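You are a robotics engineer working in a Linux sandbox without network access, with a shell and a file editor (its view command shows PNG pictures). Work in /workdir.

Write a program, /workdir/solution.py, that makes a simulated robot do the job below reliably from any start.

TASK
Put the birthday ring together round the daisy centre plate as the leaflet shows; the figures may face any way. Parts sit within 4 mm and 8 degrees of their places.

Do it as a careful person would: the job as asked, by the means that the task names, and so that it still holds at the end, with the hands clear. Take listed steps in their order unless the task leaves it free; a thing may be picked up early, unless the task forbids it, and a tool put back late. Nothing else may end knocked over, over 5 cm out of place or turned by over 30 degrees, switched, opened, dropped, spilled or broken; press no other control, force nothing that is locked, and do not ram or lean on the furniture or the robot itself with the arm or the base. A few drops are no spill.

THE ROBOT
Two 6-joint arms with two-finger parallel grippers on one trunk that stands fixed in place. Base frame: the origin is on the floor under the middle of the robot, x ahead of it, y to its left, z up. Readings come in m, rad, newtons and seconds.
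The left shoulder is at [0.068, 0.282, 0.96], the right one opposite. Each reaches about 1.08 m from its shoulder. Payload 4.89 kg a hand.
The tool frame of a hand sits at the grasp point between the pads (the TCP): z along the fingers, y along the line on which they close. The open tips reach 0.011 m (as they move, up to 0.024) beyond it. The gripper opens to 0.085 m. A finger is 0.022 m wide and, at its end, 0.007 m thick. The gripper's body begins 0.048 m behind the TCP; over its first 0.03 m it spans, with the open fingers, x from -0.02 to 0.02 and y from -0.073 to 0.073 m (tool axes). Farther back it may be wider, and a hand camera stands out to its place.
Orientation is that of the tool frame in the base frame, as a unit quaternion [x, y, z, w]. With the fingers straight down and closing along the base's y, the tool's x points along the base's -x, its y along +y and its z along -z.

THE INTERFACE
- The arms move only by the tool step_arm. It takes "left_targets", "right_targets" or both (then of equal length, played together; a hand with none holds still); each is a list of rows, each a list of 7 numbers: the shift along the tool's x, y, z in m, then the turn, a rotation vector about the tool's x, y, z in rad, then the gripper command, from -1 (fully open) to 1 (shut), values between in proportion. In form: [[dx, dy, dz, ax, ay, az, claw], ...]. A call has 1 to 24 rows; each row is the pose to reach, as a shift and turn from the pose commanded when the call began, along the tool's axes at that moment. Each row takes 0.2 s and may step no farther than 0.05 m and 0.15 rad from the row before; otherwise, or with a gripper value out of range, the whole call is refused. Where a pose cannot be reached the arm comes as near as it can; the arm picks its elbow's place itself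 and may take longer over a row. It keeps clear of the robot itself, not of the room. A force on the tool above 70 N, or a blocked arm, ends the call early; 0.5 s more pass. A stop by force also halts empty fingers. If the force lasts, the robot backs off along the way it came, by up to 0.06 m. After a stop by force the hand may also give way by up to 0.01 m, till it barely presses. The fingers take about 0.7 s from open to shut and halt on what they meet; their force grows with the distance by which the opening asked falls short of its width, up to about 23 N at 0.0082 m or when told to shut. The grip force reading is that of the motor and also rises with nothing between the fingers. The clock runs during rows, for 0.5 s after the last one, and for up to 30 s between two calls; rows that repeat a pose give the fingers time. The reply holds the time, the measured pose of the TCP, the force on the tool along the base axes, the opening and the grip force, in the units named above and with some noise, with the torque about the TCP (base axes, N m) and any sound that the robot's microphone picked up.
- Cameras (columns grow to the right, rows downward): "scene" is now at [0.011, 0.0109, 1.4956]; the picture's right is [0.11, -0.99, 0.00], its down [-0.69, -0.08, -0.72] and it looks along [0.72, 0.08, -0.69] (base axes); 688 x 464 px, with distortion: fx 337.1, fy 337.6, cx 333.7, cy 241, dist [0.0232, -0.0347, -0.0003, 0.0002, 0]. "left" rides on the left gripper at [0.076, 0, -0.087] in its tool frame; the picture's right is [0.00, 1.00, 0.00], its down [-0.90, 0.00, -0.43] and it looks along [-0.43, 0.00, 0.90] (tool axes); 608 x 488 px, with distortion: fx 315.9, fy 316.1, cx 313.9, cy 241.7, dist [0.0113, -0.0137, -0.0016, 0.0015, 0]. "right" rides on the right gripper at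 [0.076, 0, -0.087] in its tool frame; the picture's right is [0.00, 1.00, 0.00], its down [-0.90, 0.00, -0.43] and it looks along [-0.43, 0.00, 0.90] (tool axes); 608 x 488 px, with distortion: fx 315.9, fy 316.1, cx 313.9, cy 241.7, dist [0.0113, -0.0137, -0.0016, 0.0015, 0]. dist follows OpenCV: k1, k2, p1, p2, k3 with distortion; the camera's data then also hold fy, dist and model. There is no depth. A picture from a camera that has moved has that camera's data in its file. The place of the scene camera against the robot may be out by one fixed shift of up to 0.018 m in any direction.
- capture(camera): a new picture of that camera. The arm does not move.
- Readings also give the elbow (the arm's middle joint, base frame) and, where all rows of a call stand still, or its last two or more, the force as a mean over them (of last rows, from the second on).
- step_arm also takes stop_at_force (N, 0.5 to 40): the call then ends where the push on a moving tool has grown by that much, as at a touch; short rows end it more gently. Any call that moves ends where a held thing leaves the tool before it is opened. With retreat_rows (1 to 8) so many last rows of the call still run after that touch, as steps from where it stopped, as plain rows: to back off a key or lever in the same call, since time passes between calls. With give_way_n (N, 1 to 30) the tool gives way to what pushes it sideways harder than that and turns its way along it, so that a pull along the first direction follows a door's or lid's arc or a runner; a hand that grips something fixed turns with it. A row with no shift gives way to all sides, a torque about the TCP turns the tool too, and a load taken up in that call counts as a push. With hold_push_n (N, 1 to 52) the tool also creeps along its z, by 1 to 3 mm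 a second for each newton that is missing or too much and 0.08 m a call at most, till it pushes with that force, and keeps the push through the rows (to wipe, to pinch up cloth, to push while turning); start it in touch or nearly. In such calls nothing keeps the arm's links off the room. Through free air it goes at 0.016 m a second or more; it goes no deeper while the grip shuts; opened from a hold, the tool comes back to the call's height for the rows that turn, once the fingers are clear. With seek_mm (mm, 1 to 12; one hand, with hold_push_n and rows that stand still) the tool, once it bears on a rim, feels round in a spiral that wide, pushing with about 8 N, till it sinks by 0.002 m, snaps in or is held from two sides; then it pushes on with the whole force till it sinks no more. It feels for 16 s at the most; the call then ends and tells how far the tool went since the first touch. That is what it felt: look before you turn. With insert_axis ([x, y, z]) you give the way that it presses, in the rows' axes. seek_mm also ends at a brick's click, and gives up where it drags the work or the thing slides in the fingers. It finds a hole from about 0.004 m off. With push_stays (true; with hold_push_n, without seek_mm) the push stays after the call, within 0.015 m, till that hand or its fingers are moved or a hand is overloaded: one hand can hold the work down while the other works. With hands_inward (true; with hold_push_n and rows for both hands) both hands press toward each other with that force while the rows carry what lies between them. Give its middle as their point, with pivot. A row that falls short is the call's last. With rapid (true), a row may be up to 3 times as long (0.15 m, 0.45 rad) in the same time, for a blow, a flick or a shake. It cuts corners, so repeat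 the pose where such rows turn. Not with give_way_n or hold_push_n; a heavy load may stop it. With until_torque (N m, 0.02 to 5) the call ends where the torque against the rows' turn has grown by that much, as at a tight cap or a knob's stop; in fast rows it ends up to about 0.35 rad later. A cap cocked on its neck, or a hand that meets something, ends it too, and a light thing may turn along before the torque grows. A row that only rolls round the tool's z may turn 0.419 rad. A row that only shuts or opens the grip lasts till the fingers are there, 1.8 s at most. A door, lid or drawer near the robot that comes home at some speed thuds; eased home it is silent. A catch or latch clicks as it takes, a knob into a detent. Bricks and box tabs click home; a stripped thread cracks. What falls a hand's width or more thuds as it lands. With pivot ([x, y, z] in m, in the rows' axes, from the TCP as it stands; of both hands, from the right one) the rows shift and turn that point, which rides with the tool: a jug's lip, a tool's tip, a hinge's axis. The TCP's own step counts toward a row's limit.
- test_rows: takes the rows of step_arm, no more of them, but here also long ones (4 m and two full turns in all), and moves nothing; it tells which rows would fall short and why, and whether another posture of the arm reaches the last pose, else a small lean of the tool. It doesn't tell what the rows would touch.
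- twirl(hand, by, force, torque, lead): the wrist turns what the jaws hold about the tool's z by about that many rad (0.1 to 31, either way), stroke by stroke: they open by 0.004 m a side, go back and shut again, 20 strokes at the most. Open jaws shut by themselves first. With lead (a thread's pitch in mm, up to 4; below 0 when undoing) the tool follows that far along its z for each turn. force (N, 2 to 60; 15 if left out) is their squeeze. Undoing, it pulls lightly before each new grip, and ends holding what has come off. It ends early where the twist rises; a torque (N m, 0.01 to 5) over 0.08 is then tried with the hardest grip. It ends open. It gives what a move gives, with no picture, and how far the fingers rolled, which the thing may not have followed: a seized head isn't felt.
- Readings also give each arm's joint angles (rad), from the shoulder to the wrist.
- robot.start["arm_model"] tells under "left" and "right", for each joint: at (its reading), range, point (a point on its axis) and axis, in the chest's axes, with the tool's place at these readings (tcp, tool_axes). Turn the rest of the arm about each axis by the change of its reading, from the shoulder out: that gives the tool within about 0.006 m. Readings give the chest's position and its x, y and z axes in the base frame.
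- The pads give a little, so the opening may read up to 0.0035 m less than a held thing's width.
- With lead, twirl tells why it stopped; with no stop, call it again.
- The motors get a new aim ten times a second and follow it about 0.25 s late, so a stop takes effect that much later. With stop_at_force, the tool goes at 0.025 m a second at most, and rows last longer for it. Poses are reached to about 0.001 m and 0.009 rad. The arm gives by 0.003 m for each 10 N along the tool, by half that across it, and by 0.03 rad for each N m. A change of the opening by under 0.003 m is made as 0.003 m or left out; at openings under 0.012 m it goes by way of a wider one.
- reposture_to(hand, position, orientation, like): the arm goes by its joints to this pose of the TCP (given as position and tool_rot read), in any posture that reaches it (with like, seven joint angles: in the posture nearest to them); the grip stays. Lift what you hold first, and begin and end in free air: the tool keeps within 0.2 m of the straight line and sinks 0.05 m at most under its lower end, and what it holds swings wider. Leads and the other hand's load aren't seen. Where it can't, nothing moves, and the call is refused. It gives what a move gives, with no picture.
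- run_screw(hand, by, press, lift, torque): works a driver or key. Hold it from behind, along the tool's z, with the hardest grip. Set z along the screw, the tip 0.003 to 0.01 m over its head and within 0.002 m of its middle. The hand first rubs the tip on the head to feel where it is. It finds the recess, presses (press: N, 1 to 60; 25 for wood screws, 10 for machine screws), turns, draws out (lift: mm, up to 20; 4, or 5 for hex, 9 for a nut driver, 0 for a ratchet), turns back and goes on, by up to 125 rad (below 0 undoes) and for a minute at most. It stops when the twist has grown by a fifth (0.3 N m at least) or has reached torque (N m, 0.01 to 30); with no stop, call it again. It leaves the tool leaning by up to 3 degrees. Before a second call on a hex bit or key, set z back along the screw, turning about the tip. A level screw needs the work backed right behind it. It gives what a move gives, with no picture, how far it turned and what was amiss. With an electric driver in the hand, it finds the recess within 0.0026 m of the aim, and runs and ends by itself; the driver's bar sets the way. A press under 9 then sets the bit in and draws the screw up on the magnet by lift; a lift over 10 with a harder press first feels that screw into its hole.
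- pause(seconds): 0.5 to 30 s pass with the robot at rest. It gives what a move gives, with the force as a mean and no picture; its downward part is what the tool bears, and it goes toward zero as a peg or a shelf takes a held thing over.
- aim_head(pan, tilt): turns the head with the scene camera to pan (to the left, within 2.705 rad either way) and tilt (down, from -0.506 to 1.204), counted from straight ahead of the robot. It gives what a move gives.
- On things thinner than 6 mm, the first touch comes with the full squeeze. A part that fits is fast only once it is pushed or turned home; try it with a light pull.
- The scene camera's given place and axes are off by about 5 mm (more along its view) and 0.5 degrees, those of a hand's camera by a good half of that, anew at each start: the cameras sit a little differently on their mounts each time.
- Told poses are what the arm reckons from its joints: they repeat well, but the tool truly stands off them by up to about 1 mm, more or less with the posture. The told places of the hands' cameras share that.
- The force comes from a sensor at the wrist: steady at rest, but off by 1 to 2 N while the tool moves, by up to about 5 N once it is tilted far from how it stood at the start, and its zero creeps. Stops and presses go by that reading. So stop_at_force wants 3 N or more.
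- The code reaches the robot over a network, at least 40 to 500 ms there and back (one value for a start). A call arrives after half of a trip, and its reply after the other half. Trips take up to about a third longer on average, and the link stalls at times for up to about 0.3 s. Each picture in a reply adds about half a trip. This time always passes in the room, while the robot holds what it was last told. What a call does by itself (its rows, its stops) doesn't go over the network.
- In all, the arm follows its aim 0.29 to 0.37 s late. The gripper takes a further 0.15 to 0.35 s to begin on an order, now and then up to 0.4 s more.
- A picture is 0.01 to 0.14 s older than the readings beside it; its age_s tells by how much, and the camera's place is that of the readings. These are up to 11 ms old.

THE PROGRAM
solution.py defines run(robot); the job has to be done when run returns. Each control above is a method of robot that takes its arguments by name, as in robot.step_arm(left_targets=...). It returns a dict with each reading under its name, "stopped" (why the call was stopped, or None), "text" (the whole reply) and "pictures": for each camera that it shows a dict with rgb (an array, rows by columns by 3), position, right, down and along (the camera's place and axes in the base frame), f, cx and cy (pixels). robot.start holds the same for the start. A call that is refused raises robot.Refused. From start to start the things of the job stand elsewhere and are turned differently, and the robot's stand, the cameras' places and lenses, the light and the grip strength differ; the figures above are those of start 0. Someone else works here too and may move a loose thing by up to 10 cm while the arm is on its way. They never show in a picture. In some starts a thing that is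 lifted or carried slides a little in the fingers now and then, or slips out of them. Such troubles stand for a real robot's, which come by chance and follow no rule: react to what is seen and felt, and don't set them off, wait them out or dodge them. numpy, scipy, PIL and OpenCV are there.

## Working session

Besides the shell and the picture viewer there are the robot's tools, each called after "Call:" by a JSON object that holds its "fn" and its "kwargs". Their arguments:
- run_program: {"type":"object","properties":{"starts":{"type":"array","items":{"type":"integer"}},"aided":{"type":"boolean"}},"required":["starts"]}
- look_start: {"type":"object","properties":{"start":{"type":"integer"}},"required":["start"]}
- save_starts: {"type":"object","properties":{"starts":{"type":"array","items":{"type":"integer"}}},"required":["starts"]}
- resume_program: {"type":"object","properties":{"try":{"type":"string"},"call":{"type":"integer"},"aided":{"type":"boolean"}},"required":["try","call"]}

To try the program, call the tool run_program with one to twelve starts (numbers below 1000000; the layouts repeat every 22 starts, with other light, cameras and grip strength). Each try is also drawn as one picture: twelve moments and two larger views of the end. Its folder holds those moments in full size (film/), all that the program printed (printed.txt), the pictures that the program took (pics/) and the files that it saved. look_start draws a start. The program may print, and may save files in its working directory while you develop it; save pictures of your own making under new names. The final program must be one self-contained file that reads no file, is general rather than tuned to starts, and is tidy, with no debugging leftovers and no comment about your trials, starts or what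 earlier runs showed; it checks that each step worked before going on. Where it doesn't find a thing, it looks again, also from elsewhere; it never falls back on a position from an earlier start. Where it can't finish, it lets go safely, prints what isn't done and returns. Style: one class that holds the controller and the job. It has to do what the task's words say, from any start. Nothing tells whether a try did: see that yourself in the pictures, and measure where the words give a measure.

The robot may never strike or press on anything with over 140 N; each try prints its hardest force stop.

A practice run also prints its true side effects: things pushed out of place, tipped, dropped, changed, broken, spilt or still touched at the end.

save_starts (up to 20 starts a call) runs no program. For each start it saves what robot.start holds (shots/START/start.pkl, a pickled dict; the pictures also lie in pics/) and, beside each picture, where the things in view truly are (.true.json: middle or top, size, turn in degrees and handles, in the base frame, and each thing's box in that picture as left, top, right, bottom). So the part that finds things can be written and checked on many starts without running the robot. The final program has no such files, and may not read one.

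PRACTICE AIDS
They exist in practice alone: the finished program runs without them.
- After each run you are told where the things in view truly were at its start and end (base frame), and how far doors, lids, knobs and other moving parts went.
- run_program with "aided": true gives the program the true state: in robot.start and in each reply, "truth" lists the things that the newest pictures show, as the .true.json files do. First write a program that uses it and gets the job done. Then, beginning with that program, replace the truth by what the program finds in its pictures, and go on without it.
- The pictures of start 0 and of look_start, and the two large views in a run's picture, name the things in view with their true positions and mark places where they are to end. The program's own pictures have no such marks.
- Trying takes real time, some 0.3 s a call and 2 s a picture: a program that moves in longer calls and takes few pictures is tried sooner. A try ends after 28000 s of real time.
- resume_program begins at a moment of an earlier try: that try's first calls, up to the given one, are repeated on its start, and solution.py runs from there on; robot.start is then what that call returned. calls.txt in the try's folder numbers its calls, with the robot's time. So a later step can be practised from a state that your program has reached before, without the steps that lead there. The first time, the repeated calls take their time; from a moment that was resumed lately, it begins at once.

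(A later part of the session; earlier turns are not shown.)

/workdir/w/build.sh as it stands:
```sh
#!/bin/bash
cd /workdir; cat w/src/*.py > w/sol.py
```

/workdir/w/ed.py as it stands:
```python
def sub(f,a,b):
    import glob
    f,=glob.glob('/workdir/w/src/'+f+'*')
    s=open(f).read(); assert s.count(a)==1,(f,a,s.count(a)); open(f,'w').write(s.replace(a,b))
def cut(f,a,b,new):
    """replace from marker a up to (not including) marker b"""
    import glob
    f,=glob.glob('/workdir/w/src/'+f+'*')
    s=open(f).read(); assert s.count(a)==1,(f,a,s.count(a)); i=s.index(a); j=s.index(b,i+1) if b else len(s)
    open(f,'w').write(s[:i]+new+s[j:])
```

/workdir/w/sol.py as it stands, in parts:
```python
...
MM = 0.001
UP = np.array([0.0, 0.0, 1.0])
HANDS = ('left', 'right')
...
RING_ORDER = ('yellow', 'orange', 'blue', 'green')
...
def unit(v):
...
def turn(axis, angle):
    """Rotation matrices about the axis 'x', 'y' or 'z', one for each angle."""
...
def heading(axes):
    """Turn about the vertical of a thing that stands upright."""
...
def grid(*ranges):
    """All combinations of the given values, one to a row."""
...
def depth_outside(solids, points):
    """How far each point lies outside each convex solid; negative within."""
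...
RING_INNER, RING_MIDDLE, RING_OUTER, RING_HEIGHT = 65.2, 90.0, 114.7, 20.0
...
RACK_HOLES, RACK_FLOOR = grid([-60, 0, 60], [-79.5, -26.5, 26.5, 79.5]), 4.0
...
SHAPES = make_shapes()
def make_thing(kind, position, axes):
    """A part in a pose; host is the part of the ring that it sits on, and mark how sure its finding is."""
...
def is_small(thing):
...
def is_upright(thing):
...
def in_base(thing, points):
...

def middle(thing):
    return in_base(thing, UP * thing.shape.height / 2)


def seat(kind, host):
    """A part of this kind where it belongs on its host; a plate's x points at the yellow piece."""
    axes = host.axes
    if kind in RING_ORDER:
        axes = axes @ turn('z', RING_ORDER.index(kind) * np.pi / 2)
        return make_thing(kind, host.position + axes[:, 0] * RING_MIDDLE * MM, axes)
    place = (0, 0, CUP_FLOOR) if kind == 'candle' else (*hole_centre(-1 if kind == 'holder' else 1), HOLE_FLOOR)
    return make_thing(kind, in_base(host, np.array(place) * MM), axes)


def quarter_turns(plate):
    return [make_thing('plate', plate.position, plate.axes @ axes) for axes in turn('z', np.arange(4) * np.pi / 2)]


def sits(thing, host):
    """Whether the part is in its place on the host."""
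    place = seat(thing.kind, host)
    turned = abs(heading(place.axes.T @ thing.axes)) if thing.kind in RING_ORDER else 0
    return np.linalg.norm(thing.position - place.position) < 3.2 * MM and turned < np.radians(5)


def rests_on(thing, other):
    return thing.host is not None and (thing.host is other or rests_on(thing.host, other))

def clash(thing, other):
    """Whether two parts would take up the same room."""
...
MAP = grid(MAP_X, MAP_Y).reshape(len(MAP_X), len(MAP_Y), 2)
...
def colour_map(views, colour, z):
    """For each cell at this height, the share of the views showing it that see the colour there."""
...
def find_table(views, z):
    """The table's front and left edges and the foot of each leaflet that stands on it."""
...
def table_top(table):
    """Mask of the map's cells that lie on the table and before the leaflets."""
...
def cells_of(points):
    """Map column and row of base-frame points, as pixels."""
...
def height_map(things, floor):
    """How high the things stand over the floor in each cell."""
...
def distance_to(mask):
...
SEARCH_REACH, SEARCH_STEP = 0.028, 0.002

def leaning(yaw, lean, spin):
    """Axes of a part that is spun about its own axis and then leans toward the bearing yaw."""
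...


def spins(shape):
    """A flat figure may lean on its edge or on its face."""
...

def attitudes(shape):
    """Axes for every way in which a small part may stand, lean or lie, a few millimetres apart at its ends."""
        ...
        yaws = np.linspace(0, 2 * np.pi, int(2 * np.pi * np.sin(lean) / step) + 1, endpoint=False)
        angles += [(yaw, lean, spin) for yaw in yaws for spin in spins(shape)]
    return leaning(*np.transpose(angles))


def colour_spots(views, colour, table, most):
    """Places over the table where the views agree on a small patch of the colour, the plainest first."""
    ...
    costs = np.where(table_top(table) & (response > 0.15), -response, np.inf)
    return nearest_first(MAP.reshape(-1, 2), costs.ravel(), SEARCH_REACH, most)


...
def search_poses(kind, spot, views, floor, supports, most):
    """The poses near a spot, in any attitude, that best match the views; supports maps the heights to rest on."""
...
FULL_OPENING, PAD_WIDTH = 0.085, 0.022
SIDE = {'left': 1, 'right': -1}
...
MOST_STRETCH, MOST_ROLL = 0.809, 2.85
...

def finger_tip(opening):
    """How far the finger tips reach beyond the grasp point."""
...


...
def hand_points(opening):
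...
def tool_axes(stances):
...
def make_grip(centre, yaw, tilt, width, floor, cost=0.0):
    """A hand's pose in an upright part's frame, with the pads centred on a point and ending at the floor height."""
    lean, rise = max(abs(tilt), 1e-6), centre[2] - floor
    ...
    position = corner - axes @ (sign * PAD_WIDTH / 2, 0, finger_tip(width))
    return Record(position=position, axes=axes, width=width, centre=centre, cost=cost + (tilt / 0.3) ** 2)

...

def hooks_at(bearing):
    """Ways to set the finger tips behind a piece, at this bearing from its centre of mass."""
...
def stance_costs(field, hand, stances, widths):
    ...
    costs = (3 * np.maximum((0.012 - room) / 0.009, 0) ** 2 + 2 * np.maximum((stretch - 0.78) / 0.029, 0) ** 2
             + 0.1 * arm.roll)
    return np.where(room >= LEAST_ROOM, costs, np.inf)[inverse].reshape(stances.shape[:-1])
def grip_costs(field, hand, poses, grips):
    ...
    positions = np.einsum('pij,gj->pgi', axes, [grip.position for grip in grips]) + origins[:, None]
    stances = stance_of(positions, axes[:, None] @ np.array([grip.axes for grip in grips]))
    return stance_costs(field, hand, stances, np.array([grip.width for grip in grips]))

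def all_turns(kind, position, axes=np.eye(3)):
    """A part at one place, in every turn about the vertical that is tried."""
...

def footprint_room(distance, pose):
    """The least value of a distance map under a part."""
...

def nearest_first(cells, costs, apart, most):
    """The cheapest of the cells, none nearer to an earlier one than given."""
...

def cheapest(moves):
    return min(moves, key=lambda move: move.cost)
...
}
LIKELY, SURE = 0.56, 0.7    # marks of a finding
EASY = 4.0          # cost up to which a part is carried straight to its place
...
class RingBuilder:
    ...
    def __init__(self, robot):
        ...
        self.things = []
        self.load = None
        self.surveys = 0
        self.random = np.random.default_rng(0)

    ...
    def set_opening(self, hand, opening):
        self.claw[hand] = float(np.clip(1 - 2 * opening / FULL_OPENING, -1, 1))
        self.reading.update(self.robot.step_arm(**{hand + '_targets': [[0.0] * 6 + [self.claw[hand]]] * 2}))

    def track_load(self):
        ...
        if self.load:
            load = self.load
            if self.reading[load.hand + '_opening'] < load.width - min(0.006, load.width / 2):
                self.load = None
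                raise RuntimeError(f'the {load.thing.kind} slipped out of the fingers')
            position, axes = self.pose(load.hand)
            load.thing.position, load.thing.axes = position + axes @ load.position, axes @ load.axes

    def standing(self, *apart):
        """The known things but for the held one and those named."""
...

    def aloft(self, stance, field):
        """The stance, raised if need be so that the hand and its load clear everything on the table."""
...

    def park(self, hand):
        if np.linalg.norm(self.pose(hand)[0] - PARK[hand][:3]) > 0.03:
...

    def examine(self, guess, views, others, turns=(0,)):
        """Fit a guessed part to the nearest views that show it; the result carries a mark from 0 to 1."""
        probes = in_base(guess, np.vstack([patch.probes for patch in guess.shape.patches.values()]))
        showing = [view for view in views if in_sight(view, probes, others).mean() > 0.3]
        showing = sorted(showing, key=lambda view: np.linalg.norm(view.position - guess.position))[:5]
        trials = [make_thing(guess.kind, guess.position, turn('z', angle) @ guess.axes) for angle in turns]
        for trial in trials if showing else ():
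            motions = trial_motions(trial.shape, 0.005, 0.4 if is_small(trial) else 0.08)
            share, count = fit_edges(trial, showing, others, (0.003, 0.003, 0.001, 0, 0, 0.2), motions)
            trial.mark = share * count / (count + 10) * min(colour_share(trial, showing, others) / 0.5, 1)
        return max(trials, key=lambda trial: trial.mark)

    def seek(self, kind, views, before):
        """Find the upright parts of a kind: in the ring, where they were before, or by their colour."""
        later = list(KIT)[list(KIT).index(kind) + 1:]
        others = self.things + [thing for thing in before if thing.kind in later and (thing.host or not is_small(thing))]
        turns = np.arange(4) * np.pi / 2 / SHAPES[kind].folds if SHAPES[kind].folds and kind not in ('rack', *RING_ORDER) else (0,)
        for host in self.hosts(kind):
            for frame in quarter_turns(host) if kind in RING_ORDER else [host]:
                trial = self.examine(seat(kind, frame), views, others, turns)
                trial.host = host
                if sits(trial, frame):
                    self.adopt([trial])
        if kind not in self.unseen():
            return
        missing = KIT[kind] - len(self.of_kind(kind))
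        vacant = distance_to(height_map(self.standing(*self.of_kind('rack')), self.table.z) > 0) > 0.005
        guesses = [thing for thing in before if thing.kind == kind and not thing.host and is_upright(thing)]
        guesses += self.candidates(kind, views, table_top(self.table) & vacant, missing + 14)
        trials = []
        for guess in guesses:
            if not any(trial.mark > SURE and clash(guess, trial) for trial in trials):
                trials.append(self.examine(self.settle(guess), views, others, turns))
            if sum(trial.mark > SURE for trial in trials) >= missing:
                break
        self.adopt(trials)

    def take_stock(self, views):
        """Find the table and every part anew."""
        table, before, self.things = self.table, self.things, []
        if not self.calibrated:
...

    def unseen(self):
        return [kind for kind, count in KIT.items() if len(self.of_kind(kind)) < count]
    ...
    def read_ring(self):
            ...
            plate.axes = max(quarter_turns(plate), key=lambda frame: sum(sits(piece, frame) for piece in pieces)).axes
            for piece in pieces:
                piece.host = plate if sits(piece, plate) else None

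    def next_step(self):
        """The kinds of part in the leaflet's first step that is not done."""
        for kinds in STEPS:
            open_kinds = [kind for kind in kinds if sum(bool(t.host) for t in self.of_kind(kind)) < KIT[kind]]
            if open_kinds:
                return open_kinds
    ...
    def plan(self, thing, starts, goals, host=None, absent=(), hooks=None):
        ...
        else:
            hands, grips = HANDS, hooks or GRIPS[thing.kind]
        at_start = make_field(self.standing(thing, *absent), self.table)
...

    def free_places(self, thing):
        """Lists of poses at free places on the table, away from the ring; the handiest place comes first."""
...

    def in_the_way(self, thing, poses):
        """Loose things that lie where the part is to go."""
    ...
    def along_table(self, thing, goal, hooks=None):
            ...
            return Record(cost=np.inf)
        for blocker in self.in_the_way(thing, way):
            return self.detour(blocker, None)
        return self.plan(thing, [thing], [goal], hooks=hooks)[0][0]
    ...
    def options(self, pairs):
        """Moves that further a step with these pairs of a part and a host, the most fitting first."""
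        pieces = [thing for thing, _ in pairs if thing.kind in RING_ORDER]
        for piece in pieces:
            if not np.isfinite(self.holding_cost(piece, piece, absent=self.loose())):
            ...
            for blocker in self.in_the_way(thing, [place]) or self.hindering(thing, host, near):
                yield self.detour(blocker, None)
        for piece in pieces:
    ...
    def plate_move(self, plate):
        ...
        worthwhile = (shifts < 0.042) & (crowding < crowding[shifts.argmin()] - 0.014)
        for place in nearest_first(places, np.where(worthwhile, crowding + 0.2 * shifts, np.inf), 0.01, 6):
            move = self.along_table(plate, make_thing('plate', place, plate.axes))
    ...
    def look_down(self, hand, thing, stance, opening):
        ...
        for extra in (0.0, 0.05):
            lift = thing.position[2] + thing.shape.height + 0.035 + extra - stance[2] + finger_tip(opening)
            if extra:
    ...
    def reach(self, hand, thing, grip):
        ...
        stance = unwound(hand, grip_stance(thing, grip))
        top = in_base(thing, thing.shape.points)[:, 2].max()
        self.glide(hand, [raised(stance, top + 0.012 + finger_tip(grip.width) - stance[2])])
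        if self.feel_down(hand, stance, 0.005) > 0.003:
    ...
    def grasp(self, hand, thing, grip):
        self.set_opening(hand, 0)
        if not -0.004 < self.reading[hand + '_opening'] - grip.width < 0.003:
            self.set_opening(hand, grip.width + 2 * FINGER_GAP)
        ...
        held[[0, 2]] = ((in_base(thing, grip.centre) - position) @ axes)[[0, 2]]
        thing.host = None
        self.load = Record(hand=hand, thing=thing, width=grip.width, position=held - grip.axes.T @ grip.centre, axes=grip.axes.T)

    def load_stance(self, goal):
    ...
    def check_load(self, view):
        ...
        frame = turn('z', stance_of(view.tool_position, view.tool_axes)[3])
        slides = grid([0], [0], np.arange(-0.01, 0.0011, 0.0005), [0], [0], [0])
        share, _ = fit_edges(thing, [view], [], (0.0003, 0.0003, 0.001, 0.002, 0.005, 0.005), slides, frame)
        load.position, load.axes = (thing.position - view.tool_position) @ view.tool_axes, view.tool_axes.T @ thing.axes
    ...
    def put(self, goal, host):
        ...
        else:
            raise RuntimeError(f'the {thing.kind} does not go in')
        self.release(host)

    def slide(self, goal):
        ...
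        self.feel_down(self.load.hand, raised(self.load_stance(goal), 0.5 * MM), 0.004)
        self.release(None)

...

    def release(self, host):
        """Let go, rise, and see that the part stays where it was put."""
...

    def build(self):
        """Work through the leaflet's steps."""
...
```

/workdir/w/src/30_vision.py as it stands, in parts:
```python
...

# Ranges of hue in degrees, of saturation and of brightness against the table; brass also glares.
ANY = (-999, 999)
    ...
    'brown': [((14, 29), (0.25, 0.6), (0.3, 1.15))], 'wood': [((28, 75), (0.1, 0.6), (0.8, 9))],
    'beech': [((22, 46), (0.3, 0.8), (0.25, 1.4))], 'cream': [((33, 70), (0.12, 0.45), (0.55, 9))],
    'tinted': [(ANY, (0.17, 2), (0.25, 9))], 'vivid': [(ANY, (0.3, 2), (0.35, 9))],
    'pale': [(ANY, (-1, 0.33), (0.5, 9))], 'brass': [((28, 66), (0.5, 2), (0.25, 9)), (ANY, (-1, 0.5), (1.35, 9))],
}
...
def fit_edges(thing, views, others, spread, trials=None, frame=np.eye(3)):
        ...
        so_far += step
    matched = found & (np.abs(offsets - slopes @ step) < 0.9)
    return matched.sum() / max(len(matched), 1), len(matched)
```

View /tmp/t.png

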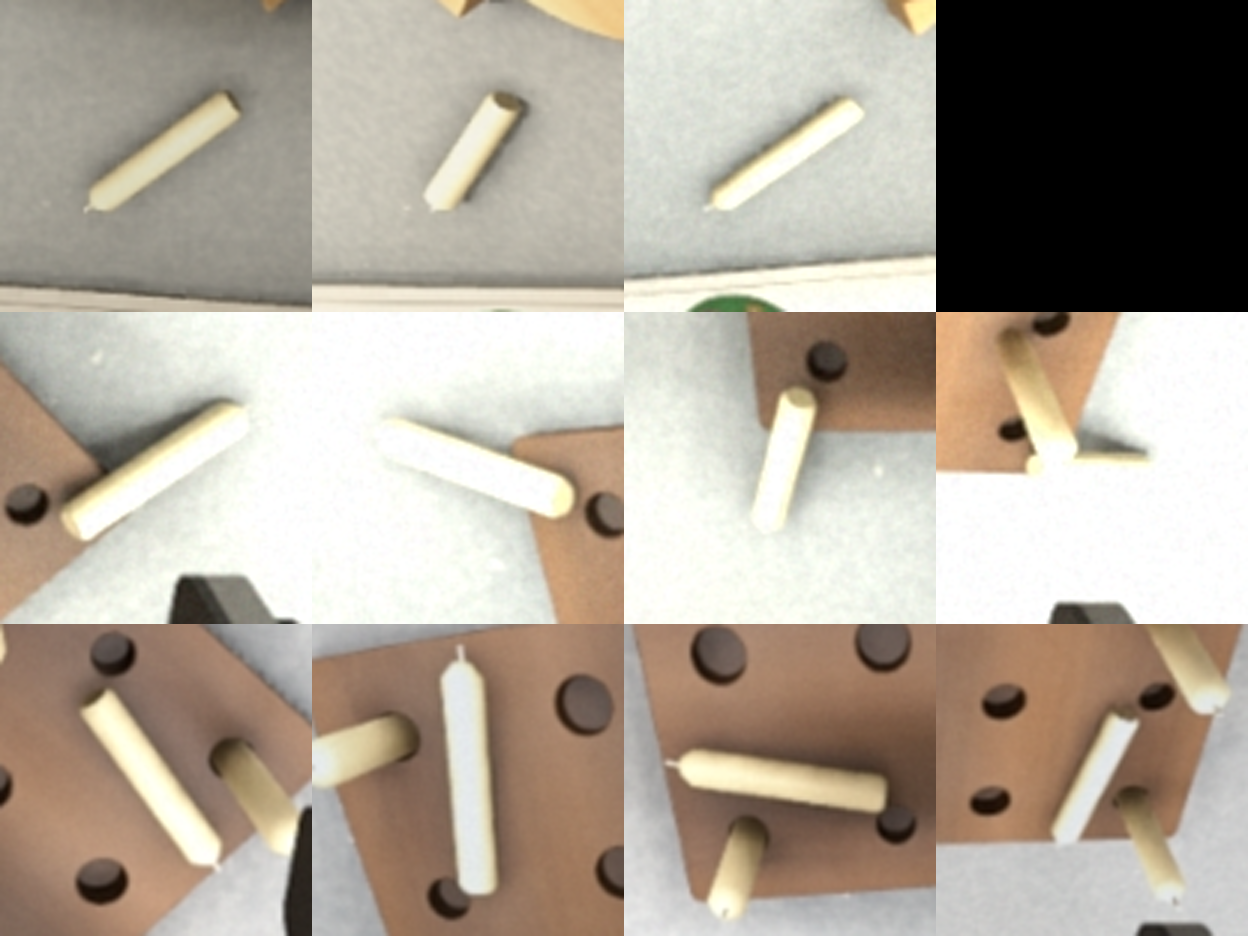

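```bash
cd /workdir/w; python - <<'EOF'
from ed import *
# ---- shapes
sub('20',"""def middle(thing):
    return in_base(thing, UP * thing.shape.height / 2)
""","""def middle(thing):
    return in_base(thing, UP * thing.shape.height / 2)


def top(thing):
    return in_base(thing, thing.shape.points)[:, 2].max()


def leaning(yaw, lean, spin):
    \"\"\"Axes of a part that is spun about its own axis and then leans toward the bearing yaw.\"\"\"
    return turn('z', yaw) @ turn('y', lean) @ turn('z', spin)


def attitude(thing):
    \"\"\"The part's yaw, lean and spin; a flat figure's spin is rounded so that it leans on its edge or its face.\"\"\"
    x, y, z = thing.axes[:, 2]
    yaw, lean = np.arctan2(y, x), np.arctan2(np.hypot(x, y), z)
    spin = heading(leaning(yaw, lean, 0).T @ thing.axes)
    return yaw, lean, np.round(spin / (np.pi / 2)) * np.pi / 2 if thing.shape.folds else spin


def resting(kind, place, axes):
    \"\"\"A part with these axes whose middle is over the place and whose lowest point is at its height.\"\"\"
    thing = make_thing(kind, place, axes)
    thing.position -= (*(middle(thing) - place)[:2], (thing.shape.points @ axes[2]).min())
    return thing
""")
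sub('20',"    return np.linalg.norm(thing.position - place.position) < 3.2 * MM and turned < np.radians(5)",
 "    return np.linalg.norm(thing.position - place.position) < 3.2 * MM and turned < np.radians(5) and is_upright(thing)")
# ---- vision
sub('30',"""    'beech': [((22, 46), (0.3, 0.8), (0.25, 1.4))], 'cream': [((33, 70), (0.12, 0.45), (0.55, 9))],
""","""    'beech': [((22, 46), (0.3, 0.8), (0.25, 1.4))],
    'cream': [((33, 70), (0.12, 0.45), (0.55, 9)), (ANY, (-1, 0.2), (1.08, 9))],
""")
sub('30',"'tinted': [(ANY, (0.17, 2), (0.25, 9))], 'vivid': [(ANY, (0.3, 2), (0.35, 9))],","'tinted': [(ANY, (0.17, 2), (0.25, 9))],")
sub('30',"brass also glares","brass and wax also glare")
cut('30',"    matched = found & (np.abs(offsets - slopes @ step) < 0.9)",None,'''    matched = found & (np.abs(offsets - slopes @ step) < 0.9)
    return matched.sum() / max(len(matched), 1), len(matched)


def mark_fit(thing, views, others, spread, trials):
    """Fit the thing to the views and mark it, from 0 to 1, by how well its edges and colours then match."""
    share, count = fit_edges(thing, views, others, spread, trials)
    thing.mark = share * count / (count + 10) * min(colour_share(thing, views, others) / 0.5, 1)


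def views_of(thing, views, others, most):
    """The nearest views that show the thing; none unless there are two."""
    probes = in_base(thing, np.vstack([patch.probes for patch in thing.shape.patches.values()]))
    showing = [view for view in views if in_sight(view, probes, others).mean() > 0.3]
    return sorted(showing, key=lambda view: np.linalg.norm(view.position - thing.position))[:most] if len(showing) > 1 else []


def surest(things):
    return sorted(things, key=lambda thing: -thing.mark)


''')
# ---- strays
cut('37','def leaning(','def attitudes(','')
sub('37',"for spin in spins(shape)]","for spin in ((0.0, np.pi / 2) if shape.folds else (0.0,))]")
sub('37',"    return nearest_first(MAP.reshape(-1, 2), costs.ravel(), SEARCH_REACH, most)",
"    cells = MAP.reshape(-1, 2)\n    return cells[cheapest_apart(cells, costs.ravel(), SEARCH_REACH, most)]")
# ---- grips
sub('40',"cost=cost + (tilt / 0.3) ** 2)","cost=cost)")
sub('40','''"""A hand's pose in an upright part's frame, with the pads centred on a point and ending at the floor height."""''','''"""A hand's pose with the pads centred on a point and ending at the floor height."""''')
sub('40','def hooks_at(bearing):','''def fallen_grips(thing):
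    """Ways to hold a small part that leans or lies: from the side of its tip, or else by its two ends."""
    shape, (yaw, _, spin) = thing.shape, attitude(thing)
    if shape.folds:
        holds = [(37 * MM, np.ptp(shape.points[:, 0]) if abs(np.sin(spin)) > 0.5 else 8 * MM)]
    else:
        holds = [(z * MM, 2 * shape.radius) for z in {'holder': [13.5], 'fir': [31], 'candle': [50, 40, 30]}[thing.kind]]
    ways = [(in_base(thing, z * UP), yaw + (side > 0) * np.pi, side * tilt, width, 0)
            for z, width in holds for side in (1, -1) for tilt in np.radians(np.arange(0, 57, 8))]
    along, across, _ = turn('z', yaw).T
    ways += [(middle(thing) + aside * across, yaw + side * np.pi / 2, 0, np.ptp(shape.points @ thing.axes.T @ along), 15)
             for aside in np.arange(-2, 3) * 0.004 for side in (1, -1)]
    grips = [make_grip(centre, bearing, tilt, width, centre[2] - depth, cost + shallow)
             for centre, bearing, tilt, width, cost in ways for depth, shallow in ((0.008, 0), (0.004, 2))]
    for grip in grips:
        grip.position, grip.centre = (np.array([grip.position, grip.centre]) - thing.position) @ thing.axes
        grip.axes = thing.axes.T @ grip.axes
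    return grips


def grips_on(thing):
    return fallen_grips(thing) if is_small(thing) and not is_upright(thing) else GRIPS[thing.kind]


def rest_leans(kind):
    """The leans at which a part comes to rest on the table, from upright on."""
    return np.radians({'holder': (0, 64.5, 125), 'fir': (0, 79.5), 'candle': (0, 90)}.get(kind, (0, 97)))


def hooks_at(bearing):''')
# ---- planning
sub('50',"             + 0.1 * arm.roll)","             + 0.1 * arm.roll + 0.5 * (rows[:, 4] / 0.3) ** 2)")
cut('50',"    stances = stance_of(positions, axes[:, None] @","def all_turns",'''    turned = axes[:, None] @ np.array([grip.axes for grip in grips])
    costs = stance_costs(field, hand, stance_of(positions, turned), np.array([grip.width for grip in grips]))
    return np.where(np.abs(turned[..., 2, 1]) < 0.25, costs + 100 * turned[..., 2, 1] ** 2, np.inf)


''')
cut('50','def all_turns','def footprint_room','''def all_turns(kind, place, axes=np.eye(3)):
    """A part resting at one place, in every turn about the vertical that is tried."""
    return [resting(kind, place, turned @ axes) for turned in turn('z', YAWS)]


''')
cut('50','def nearest_first','def cheapest(','''def cheapest_apart(points, costs, apart, most):
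    """Indices of the cheapest points, none nearer to an earlier one than given."""
    chosen, costs = [], costs.copy()
    while len(chosen) < most and np.isfinite(costs).any():
        chosen.append(costs.argmin())
        costs[np.linalg.norm(points - points[chosen[-1]], axis=1) < apart] = np.inf
    return chosen


''')
# ---- class
sub('60',"        self.load = None\n        self.surveys = 0","        self.load = None\n        self.handled = None\n        self.surveys = 0")
cut('60',"            load = self.load\n            if self.reading[load.hand + '_opening']","    def standing",'''            load = self.load
            position, axes = self.pose(load.hand)
            load.thing.position, load.thing.axes = position + axes @ load.position, axes @ load.axes
            if self.reading[load.hand + '_opening'] < load.width - min(0.006, load.width / 2):
                self.load = None
                raise RuntimeError(f'the {load.thing.kind} slipped out of the fingers')

''')
cut('60',"    def aloft(self","    def park(self",'''    def aloft(self, stances, height):
        """The stances, raised if need be so that the hand and its load clear this height over the table."""
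        points = hand_points(0.0)
        if self.load:
            points = np.vstack([points, in_base(self.load, self.load.thing.shape.points)])
        lowest = stances[:, 2] + (tool_axes(stances)[:, 2] @ points.T).min(1)
        return raised(stances, np.maximum(self.table.z + height + 0.015 - lowest, 0))

    def passable(self, hand, stances, field):
        """Which stances are within reach and leave room for the hand and its load."""
        fine = posture(hand, stances).stretch < MOST_STRETCH
        fine &= stance_room(field, hand, stances, self.reading[hand + '_opening']) >= LEAST_ROOM
        if self.load:
            cloud = in_base(self.load, self.load.thing.shape.points[::4]) @ np.swapaxes(tool_axes(stances), 1, 2)
            fine &= room_around(field, cloud + stances[:, None, :3], 0.0).min(1) >= LEAST_ROOM
        return fine

    def travel(self, hand, goal, opening=None):
        """Go up, across and down to the stance, drawn in toward the robot where reach or room ask for it."""
        if goal is not PARK[hand]:
            self.park(HANDS[1 - HANDS.index(hand)])
        field = make_field(self.standing(), self.table)
        here, goal = self.stance(hand), unwound(hand, goal)
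        line = self.aloft(np.linspace(*self.aloft(np.array([here, goal]), field.top), 17), field.top)
        if line[0, 2] > here[2] + 2 * MM:
            self.glide(hand, line[:1])
        if opening is not None:
            self.claw[hand] = claw_for(opening)
        inward = np.c_[HUB[hand] - line[:, :2], np.zeros((len(line), 3))]
        shares = np.linspace(0, 1, 21)
        fine = self.passable(hand, (line[:, None] + shares[:, None] * inward[:, None]).reshape(-1, 5), field)
        needed = np.where(fine.reshape(len(line), -1), shares, 1).min(1)
        needed[[0, -1]] = 0
        pull = ndimage.maximum_filter1d(needed, 5) + 0.03 * (needed.max() > 0)
        self.glide(hand, np.vstack([(line + pull[:, None] * inward)[1:-1], line[-1]]))
        if line[-1, 2] > goal[2] + MM:
            self.glide(hand, [goal])

''')
sub('60',"        self.claw[hand] = float(np.clip(1 - 2 * opening / FULL_OPENING, -1, 1))\n","        self.claw[hand] = claw_for(opening)\n")
sub('40',"def finger_tip(opening):","def claw_for(opening):\n    return float(np.clip(1 - 2 * opening / FULL_OPENING, -1, 1))\n\n\ndef finger_tip(opening):")
sub('40',"PALM = ","CAMERA = np.array([0.076, 0, -0.087])\nPALM = ")
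cut('60',"    def examine(self","    def unseen(self",'''    def examine(self, guess, views, others, turns=(0,)):
        """Fit an upright guess, in the best of the given turns, to the nearest views that show it."""
        showing = views_of(guess, views, others, 5)
        trials = [make_thing(guess.kind, guess.position, turn('z', angle) @ guess.axes) for angle in turns]
        for trial in trials if showing else ():
            motions = trial_motions(trial.shape, 0.005, 0.4 if is_small(trial) else 0.08)
            mark_fit(trial, showing, others, (0.003, 0.003, 0.001, 0, 0, 0.2), motions)
        return surest(trials)[0]

    def settle(self, guess):
        """The guess, upright on the table or, if it is small and within the rack, on its top or in a hole."""
        foot = np.array([*guess.position[:2], self.table.z])
        for rack in self.of_kind('rack') if is_small(guess) else ():
            local = (foot + 5 * MM * UP - rack.position) @ rack.axes
            if depth_outside(rack.shape.solids, local[None]).min() < 0:
                in_hole = np.linalg.norm(RACK_HOLES * MM - local[:2], axis=1).min() < 0.007
                foot[2] += RACK_FLOOR * MM if in_hole else rack.shape.height
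        return make_thing(guess.kind, foot, turn('z', heading(guess.axes)))

    def adopt(self, trials, before=None):
        """Add the best trials to the known things; a small part that was not there before has to be sure."""
        for trial in surest(trials):
            new = before is not None and not any(
                thing.kind == trial.kind and thing is not self.handled and is_upright(thing)
                and np.linalg.norm(thing.position - trial.position) < 0.004 for thing in before)
            if (trial.kind in self.unseen() and trial.mark > (SURE if new and is_small(trial) else LIKELY)
                    and not any(clash(trial, thing) for thing in self.things)):
                self.things.append(trial)

    def seek(self, kind, views, before):
        """Find the upright parts of a kind: in the ring, where they were before, or by their colour."""
        later = list(KIT)[list(KIT).index(kind) + 1:]
        others = self.things + [thing for thing in before if thing.kind in later and thing is not self.handled
                                and (thing.host or not is_small(thing))]
        turns = np.arange(4) * np.pi / 2 / SHAPES[kind].folds if SHAPES[kind].folds and kind not in ('rack', *RING_ORDER) else (0,)
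        for host in self.hosts(kind):
            for frame in quarter_turns(host) if kind in RING_ORDER else [host]:
                trial = self.examine(seat(kind, frame), views, others, turns)
                trial.host = host
                if sits(trial, frame):
                    self.adopt([trial], before)
        if kind not in self.unseen():
            return []
        missing = KIT[kind] - len(self.of_kind(kind))
        vacant = distance_to(height_map(self.standing(*self.of_kind('rack')), self.table.z) > 0) > 0.005
        guesses = [thing for thing in before if thing.kind == kind and not thing.host and is_upright(thing)]
        guesses += self.candidates(kind, views, table_top(self.table) & vacant, missing + 14)
        trials = []
        for guess in guesses:
            if not any(trial.mark > SURE and clash(guess, trial) for trial in trials):
                trials.append(self.examine(self.settle(guess), views, others, turns))
            if sum(trial.mark > SURE for trial in trials) >= missing:
                break
        self.adopt(trials, before)
        return surest(trials)[:missing + 2]

    def search(self, guess, views):
        """The best pose, in any attitude, of a part near the guess."""
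        kind, showing = guess.kind, views_of(guess, views, self.things, 6)
        trials = [make_thing(kind, guess.position, guess.axes)]
        if not showing:
            return trials[0]
        if is_small(guess):
            supports = height_map([thing for thing in self.things if not is_small(thing)], self.table.z)
            trials = search_poses(kind, middle(guess)[:2], showing, self.table.z, supports, 8)
            trials.append(make_thing(kind, 2 * middle(trials[0]) - trials[0].position, trials[0].axes * (1, -1, -1)))
        spread = np.array([0.002] * 3 + [0.15] * 3 if is_small(guess) else [0.01, 0.01, 0.016, 0.2, 0.2, 0.1])
        for trial in trials:
            for scale in (1, 0) if is_small(guess) else (1, 0.6, 0.4, 0.25, 0.15, 0):
                motions = self.random.uniform(-scale, scale, (1 + int(2000 * scale), 6)) * spread
                mark_fit(trial, showing, self.things, spread, np.vstack([np.zeros(6), motions]))
            trial.mark *= not any(clash(trial, thing) for thing in self.things)
        return surest(trials)[0]

    def leads(self, kind, views, hints):
        """Guesses at where a missing part has got to: the hints, patches of its colour, and round where it was held."""
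        yield from hints
        shape, held = SHAPES[kind], self.handled
        if not is_small(make_thing(kind, np.zeros(3), np.eye(3))):
            yield from self.candidates(kind, views, table_top(self.table), 2)
            return
        spots = list(colour_spots(views, shape.colour, self.table, 24))
        if held and held.kind == kind:
            spots[8:8] = middle(held)[:2] + 1.7 * SEARCH_REACH * grid([0, -1, 1], [0, -1, 1])
        for spot in spots:
            if not any(np.linalg.norm(middle(thing)[:2] - spot) < 0.008 for thing in self.things if is_small(thing)):
                yield make_thing(kind, (*spot, self.table.z + 0.012), np.eye(3))

    def look_round(self, thing):
        """Close views of the thing's place, from sides as different as the arms can take up."""
        stances = grid([0], [0], [0], YAWS[::2], [-0.3, 0, 0.25, 0.5])
        stances[:, :3] = middle(thing) - (0.08 + thing.shape.radius) * tool_axes(stances)[..., 2]
        stances = self.aloft(stances, 0.09)
        sides = unit(stances[:, :3] + tool_axes(stances) @ CAMERA - middle(thing))
        field = make_field(self.things, self.table)
        costs = [stance_costs(field, hand, stances, FULL_OPENING - 2 * FINGER_GAP) + 3 * (SIDE[hand] * thing.position[1] < 0)
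                 for hand in HANDS]
        views = []
        for index in sorted(cheapest_apart(np.vstack([sides, sides]), np.concatenate(costs), 0.45, 4)):
            hand = HANDS[index // len(stances)]
            self.travel(hand, stances[index % len(stances)], FULL_OPENING)
            views.append(self.look(hand))
        return views

    def hunt(self, kind, views, hints):
        """Find a part that may have fallen: first in the views at hand, then for certain from close by."""
        trials = []
        for guess in self.leads(kind, views, hints):
            trials.append(self.search(guess, views))
            if trials[-1].mark > SURE:
                break
        places = np.reshape([middle(trial) for trial in trials], (-1, 3))
        doubts = np.array([-trial.mark if trial.mark > 0.15 else np.inf for trial in trials])
        for index in cheapest_apart(places, doubts, 0.02, 3):
            thing = self.search(trials[index], views + self.look_round(trials[index]))
            if thing.mark > LIKELY:
                centre = middle(thing)
                if is_small(thing):
                    thing.axes = turn('z', heading(thing.axes)) if is_upright(thing) else leaning(*attitude(thing))
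                thing.position += centre - middle(thing)
                thing.host = next((host for host in self.vacancies(kind) if is_small(thing) and sits(thing, host)), None)
                self.things.append(thing)
                return True
        return False

    def take_stock(self, views):
        """Find the table and every part anew."""
        table, before, self.things = self.table, self.things, []
        if not self.calibrated:
            work_area = (MAP[..., 0] > 0.55) & (MAP[..., 0] < 1.12) & (MAP[..., 1] > -0.45)
            before = [anchor for kind in ('rack', 'plate', *RING_ORDER) for anchor in self.candidates(kind, views, work_area, 1)]
            self.calibrate(views, before)
            table.front, table.left, table.leaflets = find_table(views, table.z)
        near_misses = [trial for kind in KIT for trial in self.seek(kind, views, before) if trial.mark > 0.4]
        for kind in self.unseen():
            while kind in self.unseen():
                hints = [thing for thing in near_misses + before if thing.kind == kind and not any(
                    np.linalg.norm(middle(other) - middle(thing)) < 0.008 for other in self.of_kind(kind))]
                if not self.hunt(kind, views, [hint if hint.host else self.settle(hint) for hint in hints]):
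                    break
        self.read_ring()
        clouds = [in_base(thing, cloud) for thing in self.things for cloud in thing.shape.corners]
        for view in views:
            view.free = view.free * ~silhouette(view, clouds, 3)
        stray = (colour_map(views, 'tinted', table.z) > 0.6) & table_top(table)
        stray &= distance_to(height_map(self.things, table.z) > 0) > 0.008
        table.clutter = ndimage.binary_opening(stray, np.ones((4, 4)))

    def survey(self):
        """Look over the table with both hands, each time from somewhat different places, until all is found."""
        for _ in range(3):
            views = []
            for hand in HANDS:
                for stance in SURVEY[hand]:
                    shift = self.random.uniform(-1, 1, 5) * (0.025, 0.04, 0, 0.25, 0) - (0.025, 0, 0, 0, 0)
                    self.travel(hand, stance + shift * (self.surveys > 0), FULL_OPENING)
                    views.append(self.look(hand))
            self.surveys += 1
            self.take_stock(views)
            if not self.unseen():
                return

''')
sub('60',"LIKELY, SURE = 0.56, 0.7 ","LIKELY, SURE = 0.54, 0.7 ")
# ---- job
sub('70',"hooks or GRIPS[thing.kind]","hooks or grips_on(starts[0])")
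cut('70',"    def free_places(self","    def in_the_way(self",'''    def free_places(self, thing, lean):
        """Lists of poses with this lean at free places on the table, away from the ring; the handiest comes first."""
        taken = (height_map(self.standing(thing), self.table.z) > 0) | self.table.clutter
        for plate in self.of_kind('plate'):
            taken |= np.linalg.norm(MAP - plate.position[:2], axis=-1) < RING_OUTER * MM + 0.012
        room = distance_to(taken | ~table_top(self.table))
        cells, spare = MAP[::4, ::4].reshape(-1, 2), room[::4, ::4].ravel()
        small = is_small(thing)
        costs = (np.linalg.norm(cells - (0.76, 0.05), axis=1) + 0.4 * np.linalg.norm(cells - thing.position[:2], axis=1)
                 - 5 * np.minimum(spare, 0.05 if small and is_upright(thing) else 0.08))
        costs[spare < (0.028 if small else 0.04)] = np.inf
        axes = leaning(0, lean, attitude(thing)[2] * (lean > 0))
        for cell in cells[cheapest_apart(cells, costs, 0.04 if small else 0.02, 30)]:
            poses = [pose for pose in all_turns(thing.kind, (*cell, self.table.z), axes) if footprint_room(room, pose) > 0.008]
            if poses:
                yield poses

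    def detour(self, thing, host, absent=(), lean=0.0):
        """The best move to a free place from which the part can go on: to its host, or to a lesser lean."""
        best = Record(cost=np.inf)
        for tried, poses in enumerate(self.free_places(thing, lean)):
            moves = self.plan(thing, [thing], poses, None, absent)[0]
            if (host or lean and not self.load) and np.isfinite(cheapest(moves).cost):
                lesser = max((rest for rest in rest_leans(thing.kind) if rest < lean), default=0)
                goals = self.goals(thing.kind, host) if host else next(self.free_places(thing, lesser), poses)
                for move, onward in zip(moves, self.plan(thing, poses, goals, host, absent)):
                    move.cost = 2.5 + 0.3 * move.cost + cheapest(onward).cost
            best = cheapest([best, *moves])
            if best.cost < 3 + (0.3 if is_upright(thing) else 2) * tried:
                break
        return best

    def put_aside(self, thing):
        """A move to a free place, where the part is to stand or, if it cannot yet, to lie handier."""
        for lean in rest_leans(thing.kind) if is_small(thing) and not is_upright(thing) else [0.0]:
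            move = self.detour(thing, None, lean=lean)
            if np.isfinite(move.cost):
                break
        return move

''')
sub('70',"""        for blocker in self.in_the_way(thing, way):
            return self.detour(blocker, None)""","""        for blocker in self.in_the_way(thing, way):
            return self.put_aside(blocker)""")
sub('70',"                yield self.detour(blocker, None)","                yield self.put_aside(blocker)")
sub('70',"""        pieces = [thing for thing, _ in pairs if thing.kind in RING_ORDER]
""","""        fallen = [thing for thing in self.loose() if not is_upright(thing)]
        for thing in fallen:
            yield self.put_aside(thing)
        pairs = [(thing, host) for thing, host in pairs if is_upright(thing)]
        pieces = [thing for thing, _ in pairs if thing.kind in RING_ORDER]
""")
sub('70',"""        for piece in pieces:
            yield self.draw_nearer(piece)

""","""        for piece in pieces:
            yield self.draw_nearer(piece)
        for thing in fallen:
            for other in self.loose():
                if other is not thing and np.linalg.norm(middle(other) - middle(thing)) < 0.07 + other.shape.radius:
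                    yield self.put_aside(other)

""")
sub('70',"        for place in nearest_first(places, np.where(worthwhile, crowding + 0.2 * shifts, np.inf), 0.01, 6):","        for place in places[cheapest_apart(places, np.where(worthwhile, crowding + 0.2 * shifts, np.inf), 0.01, 6)]:")
sub('70',"lift = thing.position[2] + thing.shape.height + 0.035 + extra - stance[2] + finger_tip(opening)","lift = top(thing) + 0.035 - stance[2] + finger_tip(opening)")
sub('70',"""        top = in_base(thing, thing.shape.points)[:, 2].max()
        self.glide(hand, [raised(stance, top + 0.012""","""        self.glide(hand, [raised(stance, top(thing) + 0.012""")
sub('70',"""        if not -0.004 < self.reading[hand + '_opening'] - grip.width < 0.003:""","""        opening = self.reading[hand + '_opening']
        if not -(0.004 if is_upright(thing) else min(0.007, grip.width / 2)) < opening - grip.width < 0.003:""")
sub('70',"""        thing.host = None
        self.load = Record(hand=hand, thing=thing, width=grip.width, position=held - grip.axes.T @ grip.centre, axes=grip.axes.T)
""","""        self.load = Record(hand=hand, thing=thing, width=min(grip.width, opening + MM), axes=grip.axes.T,
                           position=held - grip.axes.T @ grip.centre)
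        if not is_small(thing) and is_upright(thing) and self.check_load(self.look(hand)) < 0.5:
            self.load = None
            self.set_opening(hand, grip.width + 2 * FINGER_GAP)
            raise RuntimeError(f'the {thing.kind} is not in the fingers as it should be')

    def draw_inland(self):
        \"\"\"Bring a small load from near the table's edges farther in, so that it is not raised where it could be lost.\"\"\"
        hand, here = self.load.hand, self.stance(self.load.hand)
        inland = distance_to(~table_top(self.table) | (MAP[..., 0] > 1.1))
        shifts = grid(np.arange(-8, 9) * 0.015, np.arange(-8, 9) * 0.015, [0.006, 0.021, 0.03], [0], [0])
        gains = np.minimum(sample(inland, cells_of(middle(self.load.thing) + shifts[:, :3])), 0.13)
        gains = gains - gains[len(shifts) // 2] - 0.15 * np.linalg.norm(shifts[:, :2], axis=1) - shifts[:, 2]
        field = make_field(self.standing(), self.table)
        for shift in shifts[np.argsort(-gains)[:np.sum(gains > 0.005)]]:
            way = np.linspace(raised(here, shift[2]), here + shift, 24)
            if self.passable(hand, way, field).all():
                self.glide(hand, way[:1])
                self.glide(hand, way[1:])
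                return
""")
sub('70',"np.arange(-0.01, 0.0011, 0.0005)","np.arange(-0.01, 0.0001, 0.0005)")
sub('70',"(0.0003, 0.0003, 0.001, 0.002, 0.005, 0.005), slides, frame)","(0.0003, 0.0003, 0.0005, 0.002, 0.005, 0.005), slides, frame)")
sub('70',"""            raise RuntimeError(f'the {thing.kind} does not go in')
        self.release(host)""","""            raise RuntimeError(f'the {thing.kind} does not go in')
        self.release(goal, host)""")
sub('70',"        self.release(None)","        self.release(goal, None)")
cut('70',"    def release(self","    def build(self",'''    def release(self, goal, host):
        """Let go, rise, and see that the part stays where it was put."""
        hand, thing, opening = self.load.hand, self.load.thing, self.load.width + 2 * FINGER_GAP
        self.load = None
        self.set_opening(hand, opening)
        thing.position[2] = goal.position[2]
        thing.axes = turn('z', heading(thing.axes @ goal.axes.T)) @ goal.axes
        stance = self.stance(hand)
        self.glide(hand, [raised(stance, top(thing) + 0.035 - stance[2] + finger_tip(opening))])
        if not is_upright(thing):
            self.survey()
            return
        view = self.look(hand)
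        if host:
            self.follow_host(host, view)
        if not self.confirm(thing, view) or host and not sits(thing, host):
            raise RuntimeError(f'the {thing.kind} did not stay where it was put')
        thing.host, self.handled = host, None

    def carry(self, move):
        self.handled = move.thing
        self.reach(move.hand, move.thing, move.grip)
        if move.hooked:
            self.pull(move)
            return
        self.grasp(move.hand, move.thing, move.grip)
        if move.thing.kind == 'plate':
            self.slide(move.goal)
            return
        if is_small(move.thing):
            self.draw_inland()
        self.put(move.goal, move.host)

    def set_down(self):
        """Put the held part on a free place."""
        move = self.put_aside(self.load.thing)
        if not np.isfinite(move.cost):
            raise RuntimeError(f'there is no free place for the {self.load.thing.kind}')
        self.put(move.goal, None)

''')
EOF
./build.sh; cat > t17.py <<'EOF'
from t0 import *
MID={'holder': 12, 'candle': 34.5, 'fir': 31, 'heart': 24, 'daisy': 26.5, 'ladybird': 29.5}
def all_truth(vs):
    out=[]
    for v in vs:
        for t in v.truth:
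            k=short(t['name'])
            if k in MID and not any(o[0]==k and np.linalg.norm(o[1]-t['centre'])<.004 for o in out): out.append((k,np.array(t['centre']),t['tilt']))
    return out
def centre(t): return in_base(t,UP*MID[t.kind]*MM)
def lean(t): return np.degrees(np.arccos(min(t.axes[2,2],1)))
RUNS=['016_start3','016_start4','016_start6','016_start7','017_start9','017_start12','017_start13','017_start14']
def save(b,f): pickle.dump((b.reading,b.table,[(t.kind,t.position,t.axes,next((i for i,o in enumerate(b.things) if o is t.host),None)) for t in b.things]),open(f,'wb'))
if __name__=='__main__':
  for a in sys.argv[1:]:
    r=RUNS[int(a)]; t0=time.time()
    b,vs=restock(r,surveys(r)[-1]); b.look_round=lambda t:[]; b.take_stock(vs)
    print(r,'%.0fs'%(time.time()-t0),stock(b)); save(b,f'fall{a}.pkl')
    tr=all_truth(vs)
    for t in b.things:
        if not is_small(t): continue
        o=min([o for o in tr if o[0]==t.kind],key=lambda o:np.linalg.norm(centre(t)-o[1]),default=None)
        if o is None: print('  ?',t.kind,centre(t),lean(t)); continue
        e=(centre(t)-o[1])*1000
        if o[2]>4 or np.abs(e).max()>2.2 or lean(t)>4: print('  ',t.kind,o[1],'tilt',o[2],'%.0f'%lean(t),e,'%.2f'%t.mark)
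EOF
export OMP_NUM_THREADS=1 OPENBLAS_NUM_THREADS=1; python t17.py 0 1 2 3 4 > /tmp/o1 2>&1 & python t17.py 5 6 7 > /tmp/o2 2>&1; wait; cat /tmp/o1 /tmp/o2
```

```text
016_start3 67s unseen [] ra88 pl87 ye89 or94 bl95 gr94 ho86 ho83 fi73 he89 la74 ca91 ca84 ca80 ca80 ho63 ho69 da68
   holder [ 1.04 -0.22  0.75] tilt 64 77 [-128.87 -247.63    1.4 ] 0.64
   holder [ 1.04 -0.22  0.75] tilt 64 177 [-125.07 -356.36   -1.64] 0.69
   daisy [ 0.74 -0.33  0.75] tilt 97 94 [-0.28 -0.83 -0.53] 0.68
016_start4 34s unseen [] ra90 pl85 ye90 or96 bl95 gr95 ho86 ho85 fi74 he80 la81 da78 ca93 ca91 ca83 ca83 ho80 ho63
  ? fir [ 0.76 -0.29  0.77] 8.537736462515939e-07
   holder [0.72 0.06 0.75] tilt 64 63 [ 1.08 -0.21 -0.82] 0.81
   holder [ 0.86 -0.07  0.75] tilt 64 76 [  52.   -401.18    1.4 ] 0.63
016_start6 26s unseen [] ra91 pl89 ye92 or94 bl93 gr92 ho88 ho87 ho86 fi83 he92 la82 da80 ca89 ca88 ca88 ca85 ho56
   holder [ 0.83 -0.32  0.75] tilt 0 115 [  82.67 -261.03    1.66] 0.57
016_start7 11s unseen [] ra81 pl89 ye91 or92 bl92 gr87 ho86 ho85 ho84 ho82 fi70 he82 la73 ca91 ca89 ca88 ca85 da72
  ? fir [ 0.95 -0.21  0.77] 8.537736462515939e-07
   daisy [1.   0.13 0.75] tilt 76 77 [ 0.52 -0.72  0.72] 0.73
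017_start9 61s unseen [] ra94 pl82 ye*88 or*82 bl*88 gr*83 ho*63 ho*89 ho83 he89 ca91 ca84 ho69 fi72 la81 da79 ca91 ca72
   holder [ 1.15 -0.15  0.75] tilt 0 138 [-206.5  -339.76    0.7 ] 0.70
  ? fir [0.68 0.13 0.76] 106.54149901447165
   candle [ 0.84 -0.07  0.79] tilt 0 91 [246.39  74.58 -45.97] 0.72
017_start12 58s unseen ['heart'] ra88 pl91 ye92 or97 bl94 gr94 ho84 ho79 ho72 la82 ca88 ca86 ho71 fi70 da74 ca83 ca80
   holder [ 0.72 -0.05  0.77] tilt 64 64 [ 0.92 -0.22 -2.4 ] 0.72
   fir [ 0.69 -0.12  0.75] tilt 79 77 [ 0.02 -0.09 -1.38] 0.70
   daisy [ 0.62 -0.05  0.75] tilt 97 96 [-0.85 -0.1  -1.76] 0.74
   candle [0.99 0.05 0.75] tilt 90 89 [-3.23  2.42  0.48] 0.84
   candle [ 0.9  -0.24  0.76] tilt 112 70 [-3.08  0.42 -0.22] 0.81
017_start13 104s unseen [] ra84 pl92 ye*89 or*82 bl*83 gr*80 ho*85 ho*85 ho78 he85 ca85 ca83 ho77 fi64 la75 da82 ca88 ca62
   holder [0.88 0.2  0.77] tilt 37 36 [-0.23  1.28  0.13] 0.78
  ? fir [0.69 0.01 0.75] 77.45861123528735
   ladybird [0.94 0.27 0.75] tilt 97 95 [-1.01  0.39 -0.24] 0.75
   daisy [0.85 0.15 0.77] tilt 113 114 [-0.7   1.11  0.18] 0.83
   candle [0.71 0.18 0.8 ] tilt 0 16 [337.03 247.04 -17.83] 0.63
017_start14 100s unseen [] ra91 pl91 ye93 or94 bl92 gr94 ho88 ho82 ca91 ca87 ca86 ho83 ho60 fi66 he79 la78 da69 ca89
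   holder [ 0.67 -0.19  0.75] tilt 64 61 [ 0.4  -0.51 -1.37] 0.83
   holder [ 0.67 -0.19  0.75] tilt 64 75 [ 241.36 -280.36    1.19] 0.60
  ? fir [ 1.06 -0.18  0.75] 77.30623591401354
   heart [ 0.65 -0.02  0.75] tilt 98 99 [ 0.38 -0.53 -0.07] 0.80
   ladybird [0.94 0.04 0.75] tilt 97 97 [-0.69 -0.52 -0.11] 0.78
   daisy [ 1.   -0.06  0.75] tilt 97 95 [ 0.69 -1.35 -0.45] 0.69
   candle [ 0.85 -0.23  0.76] tilt 90 90 [-0.74 -1.49  0.36] 0.89
```

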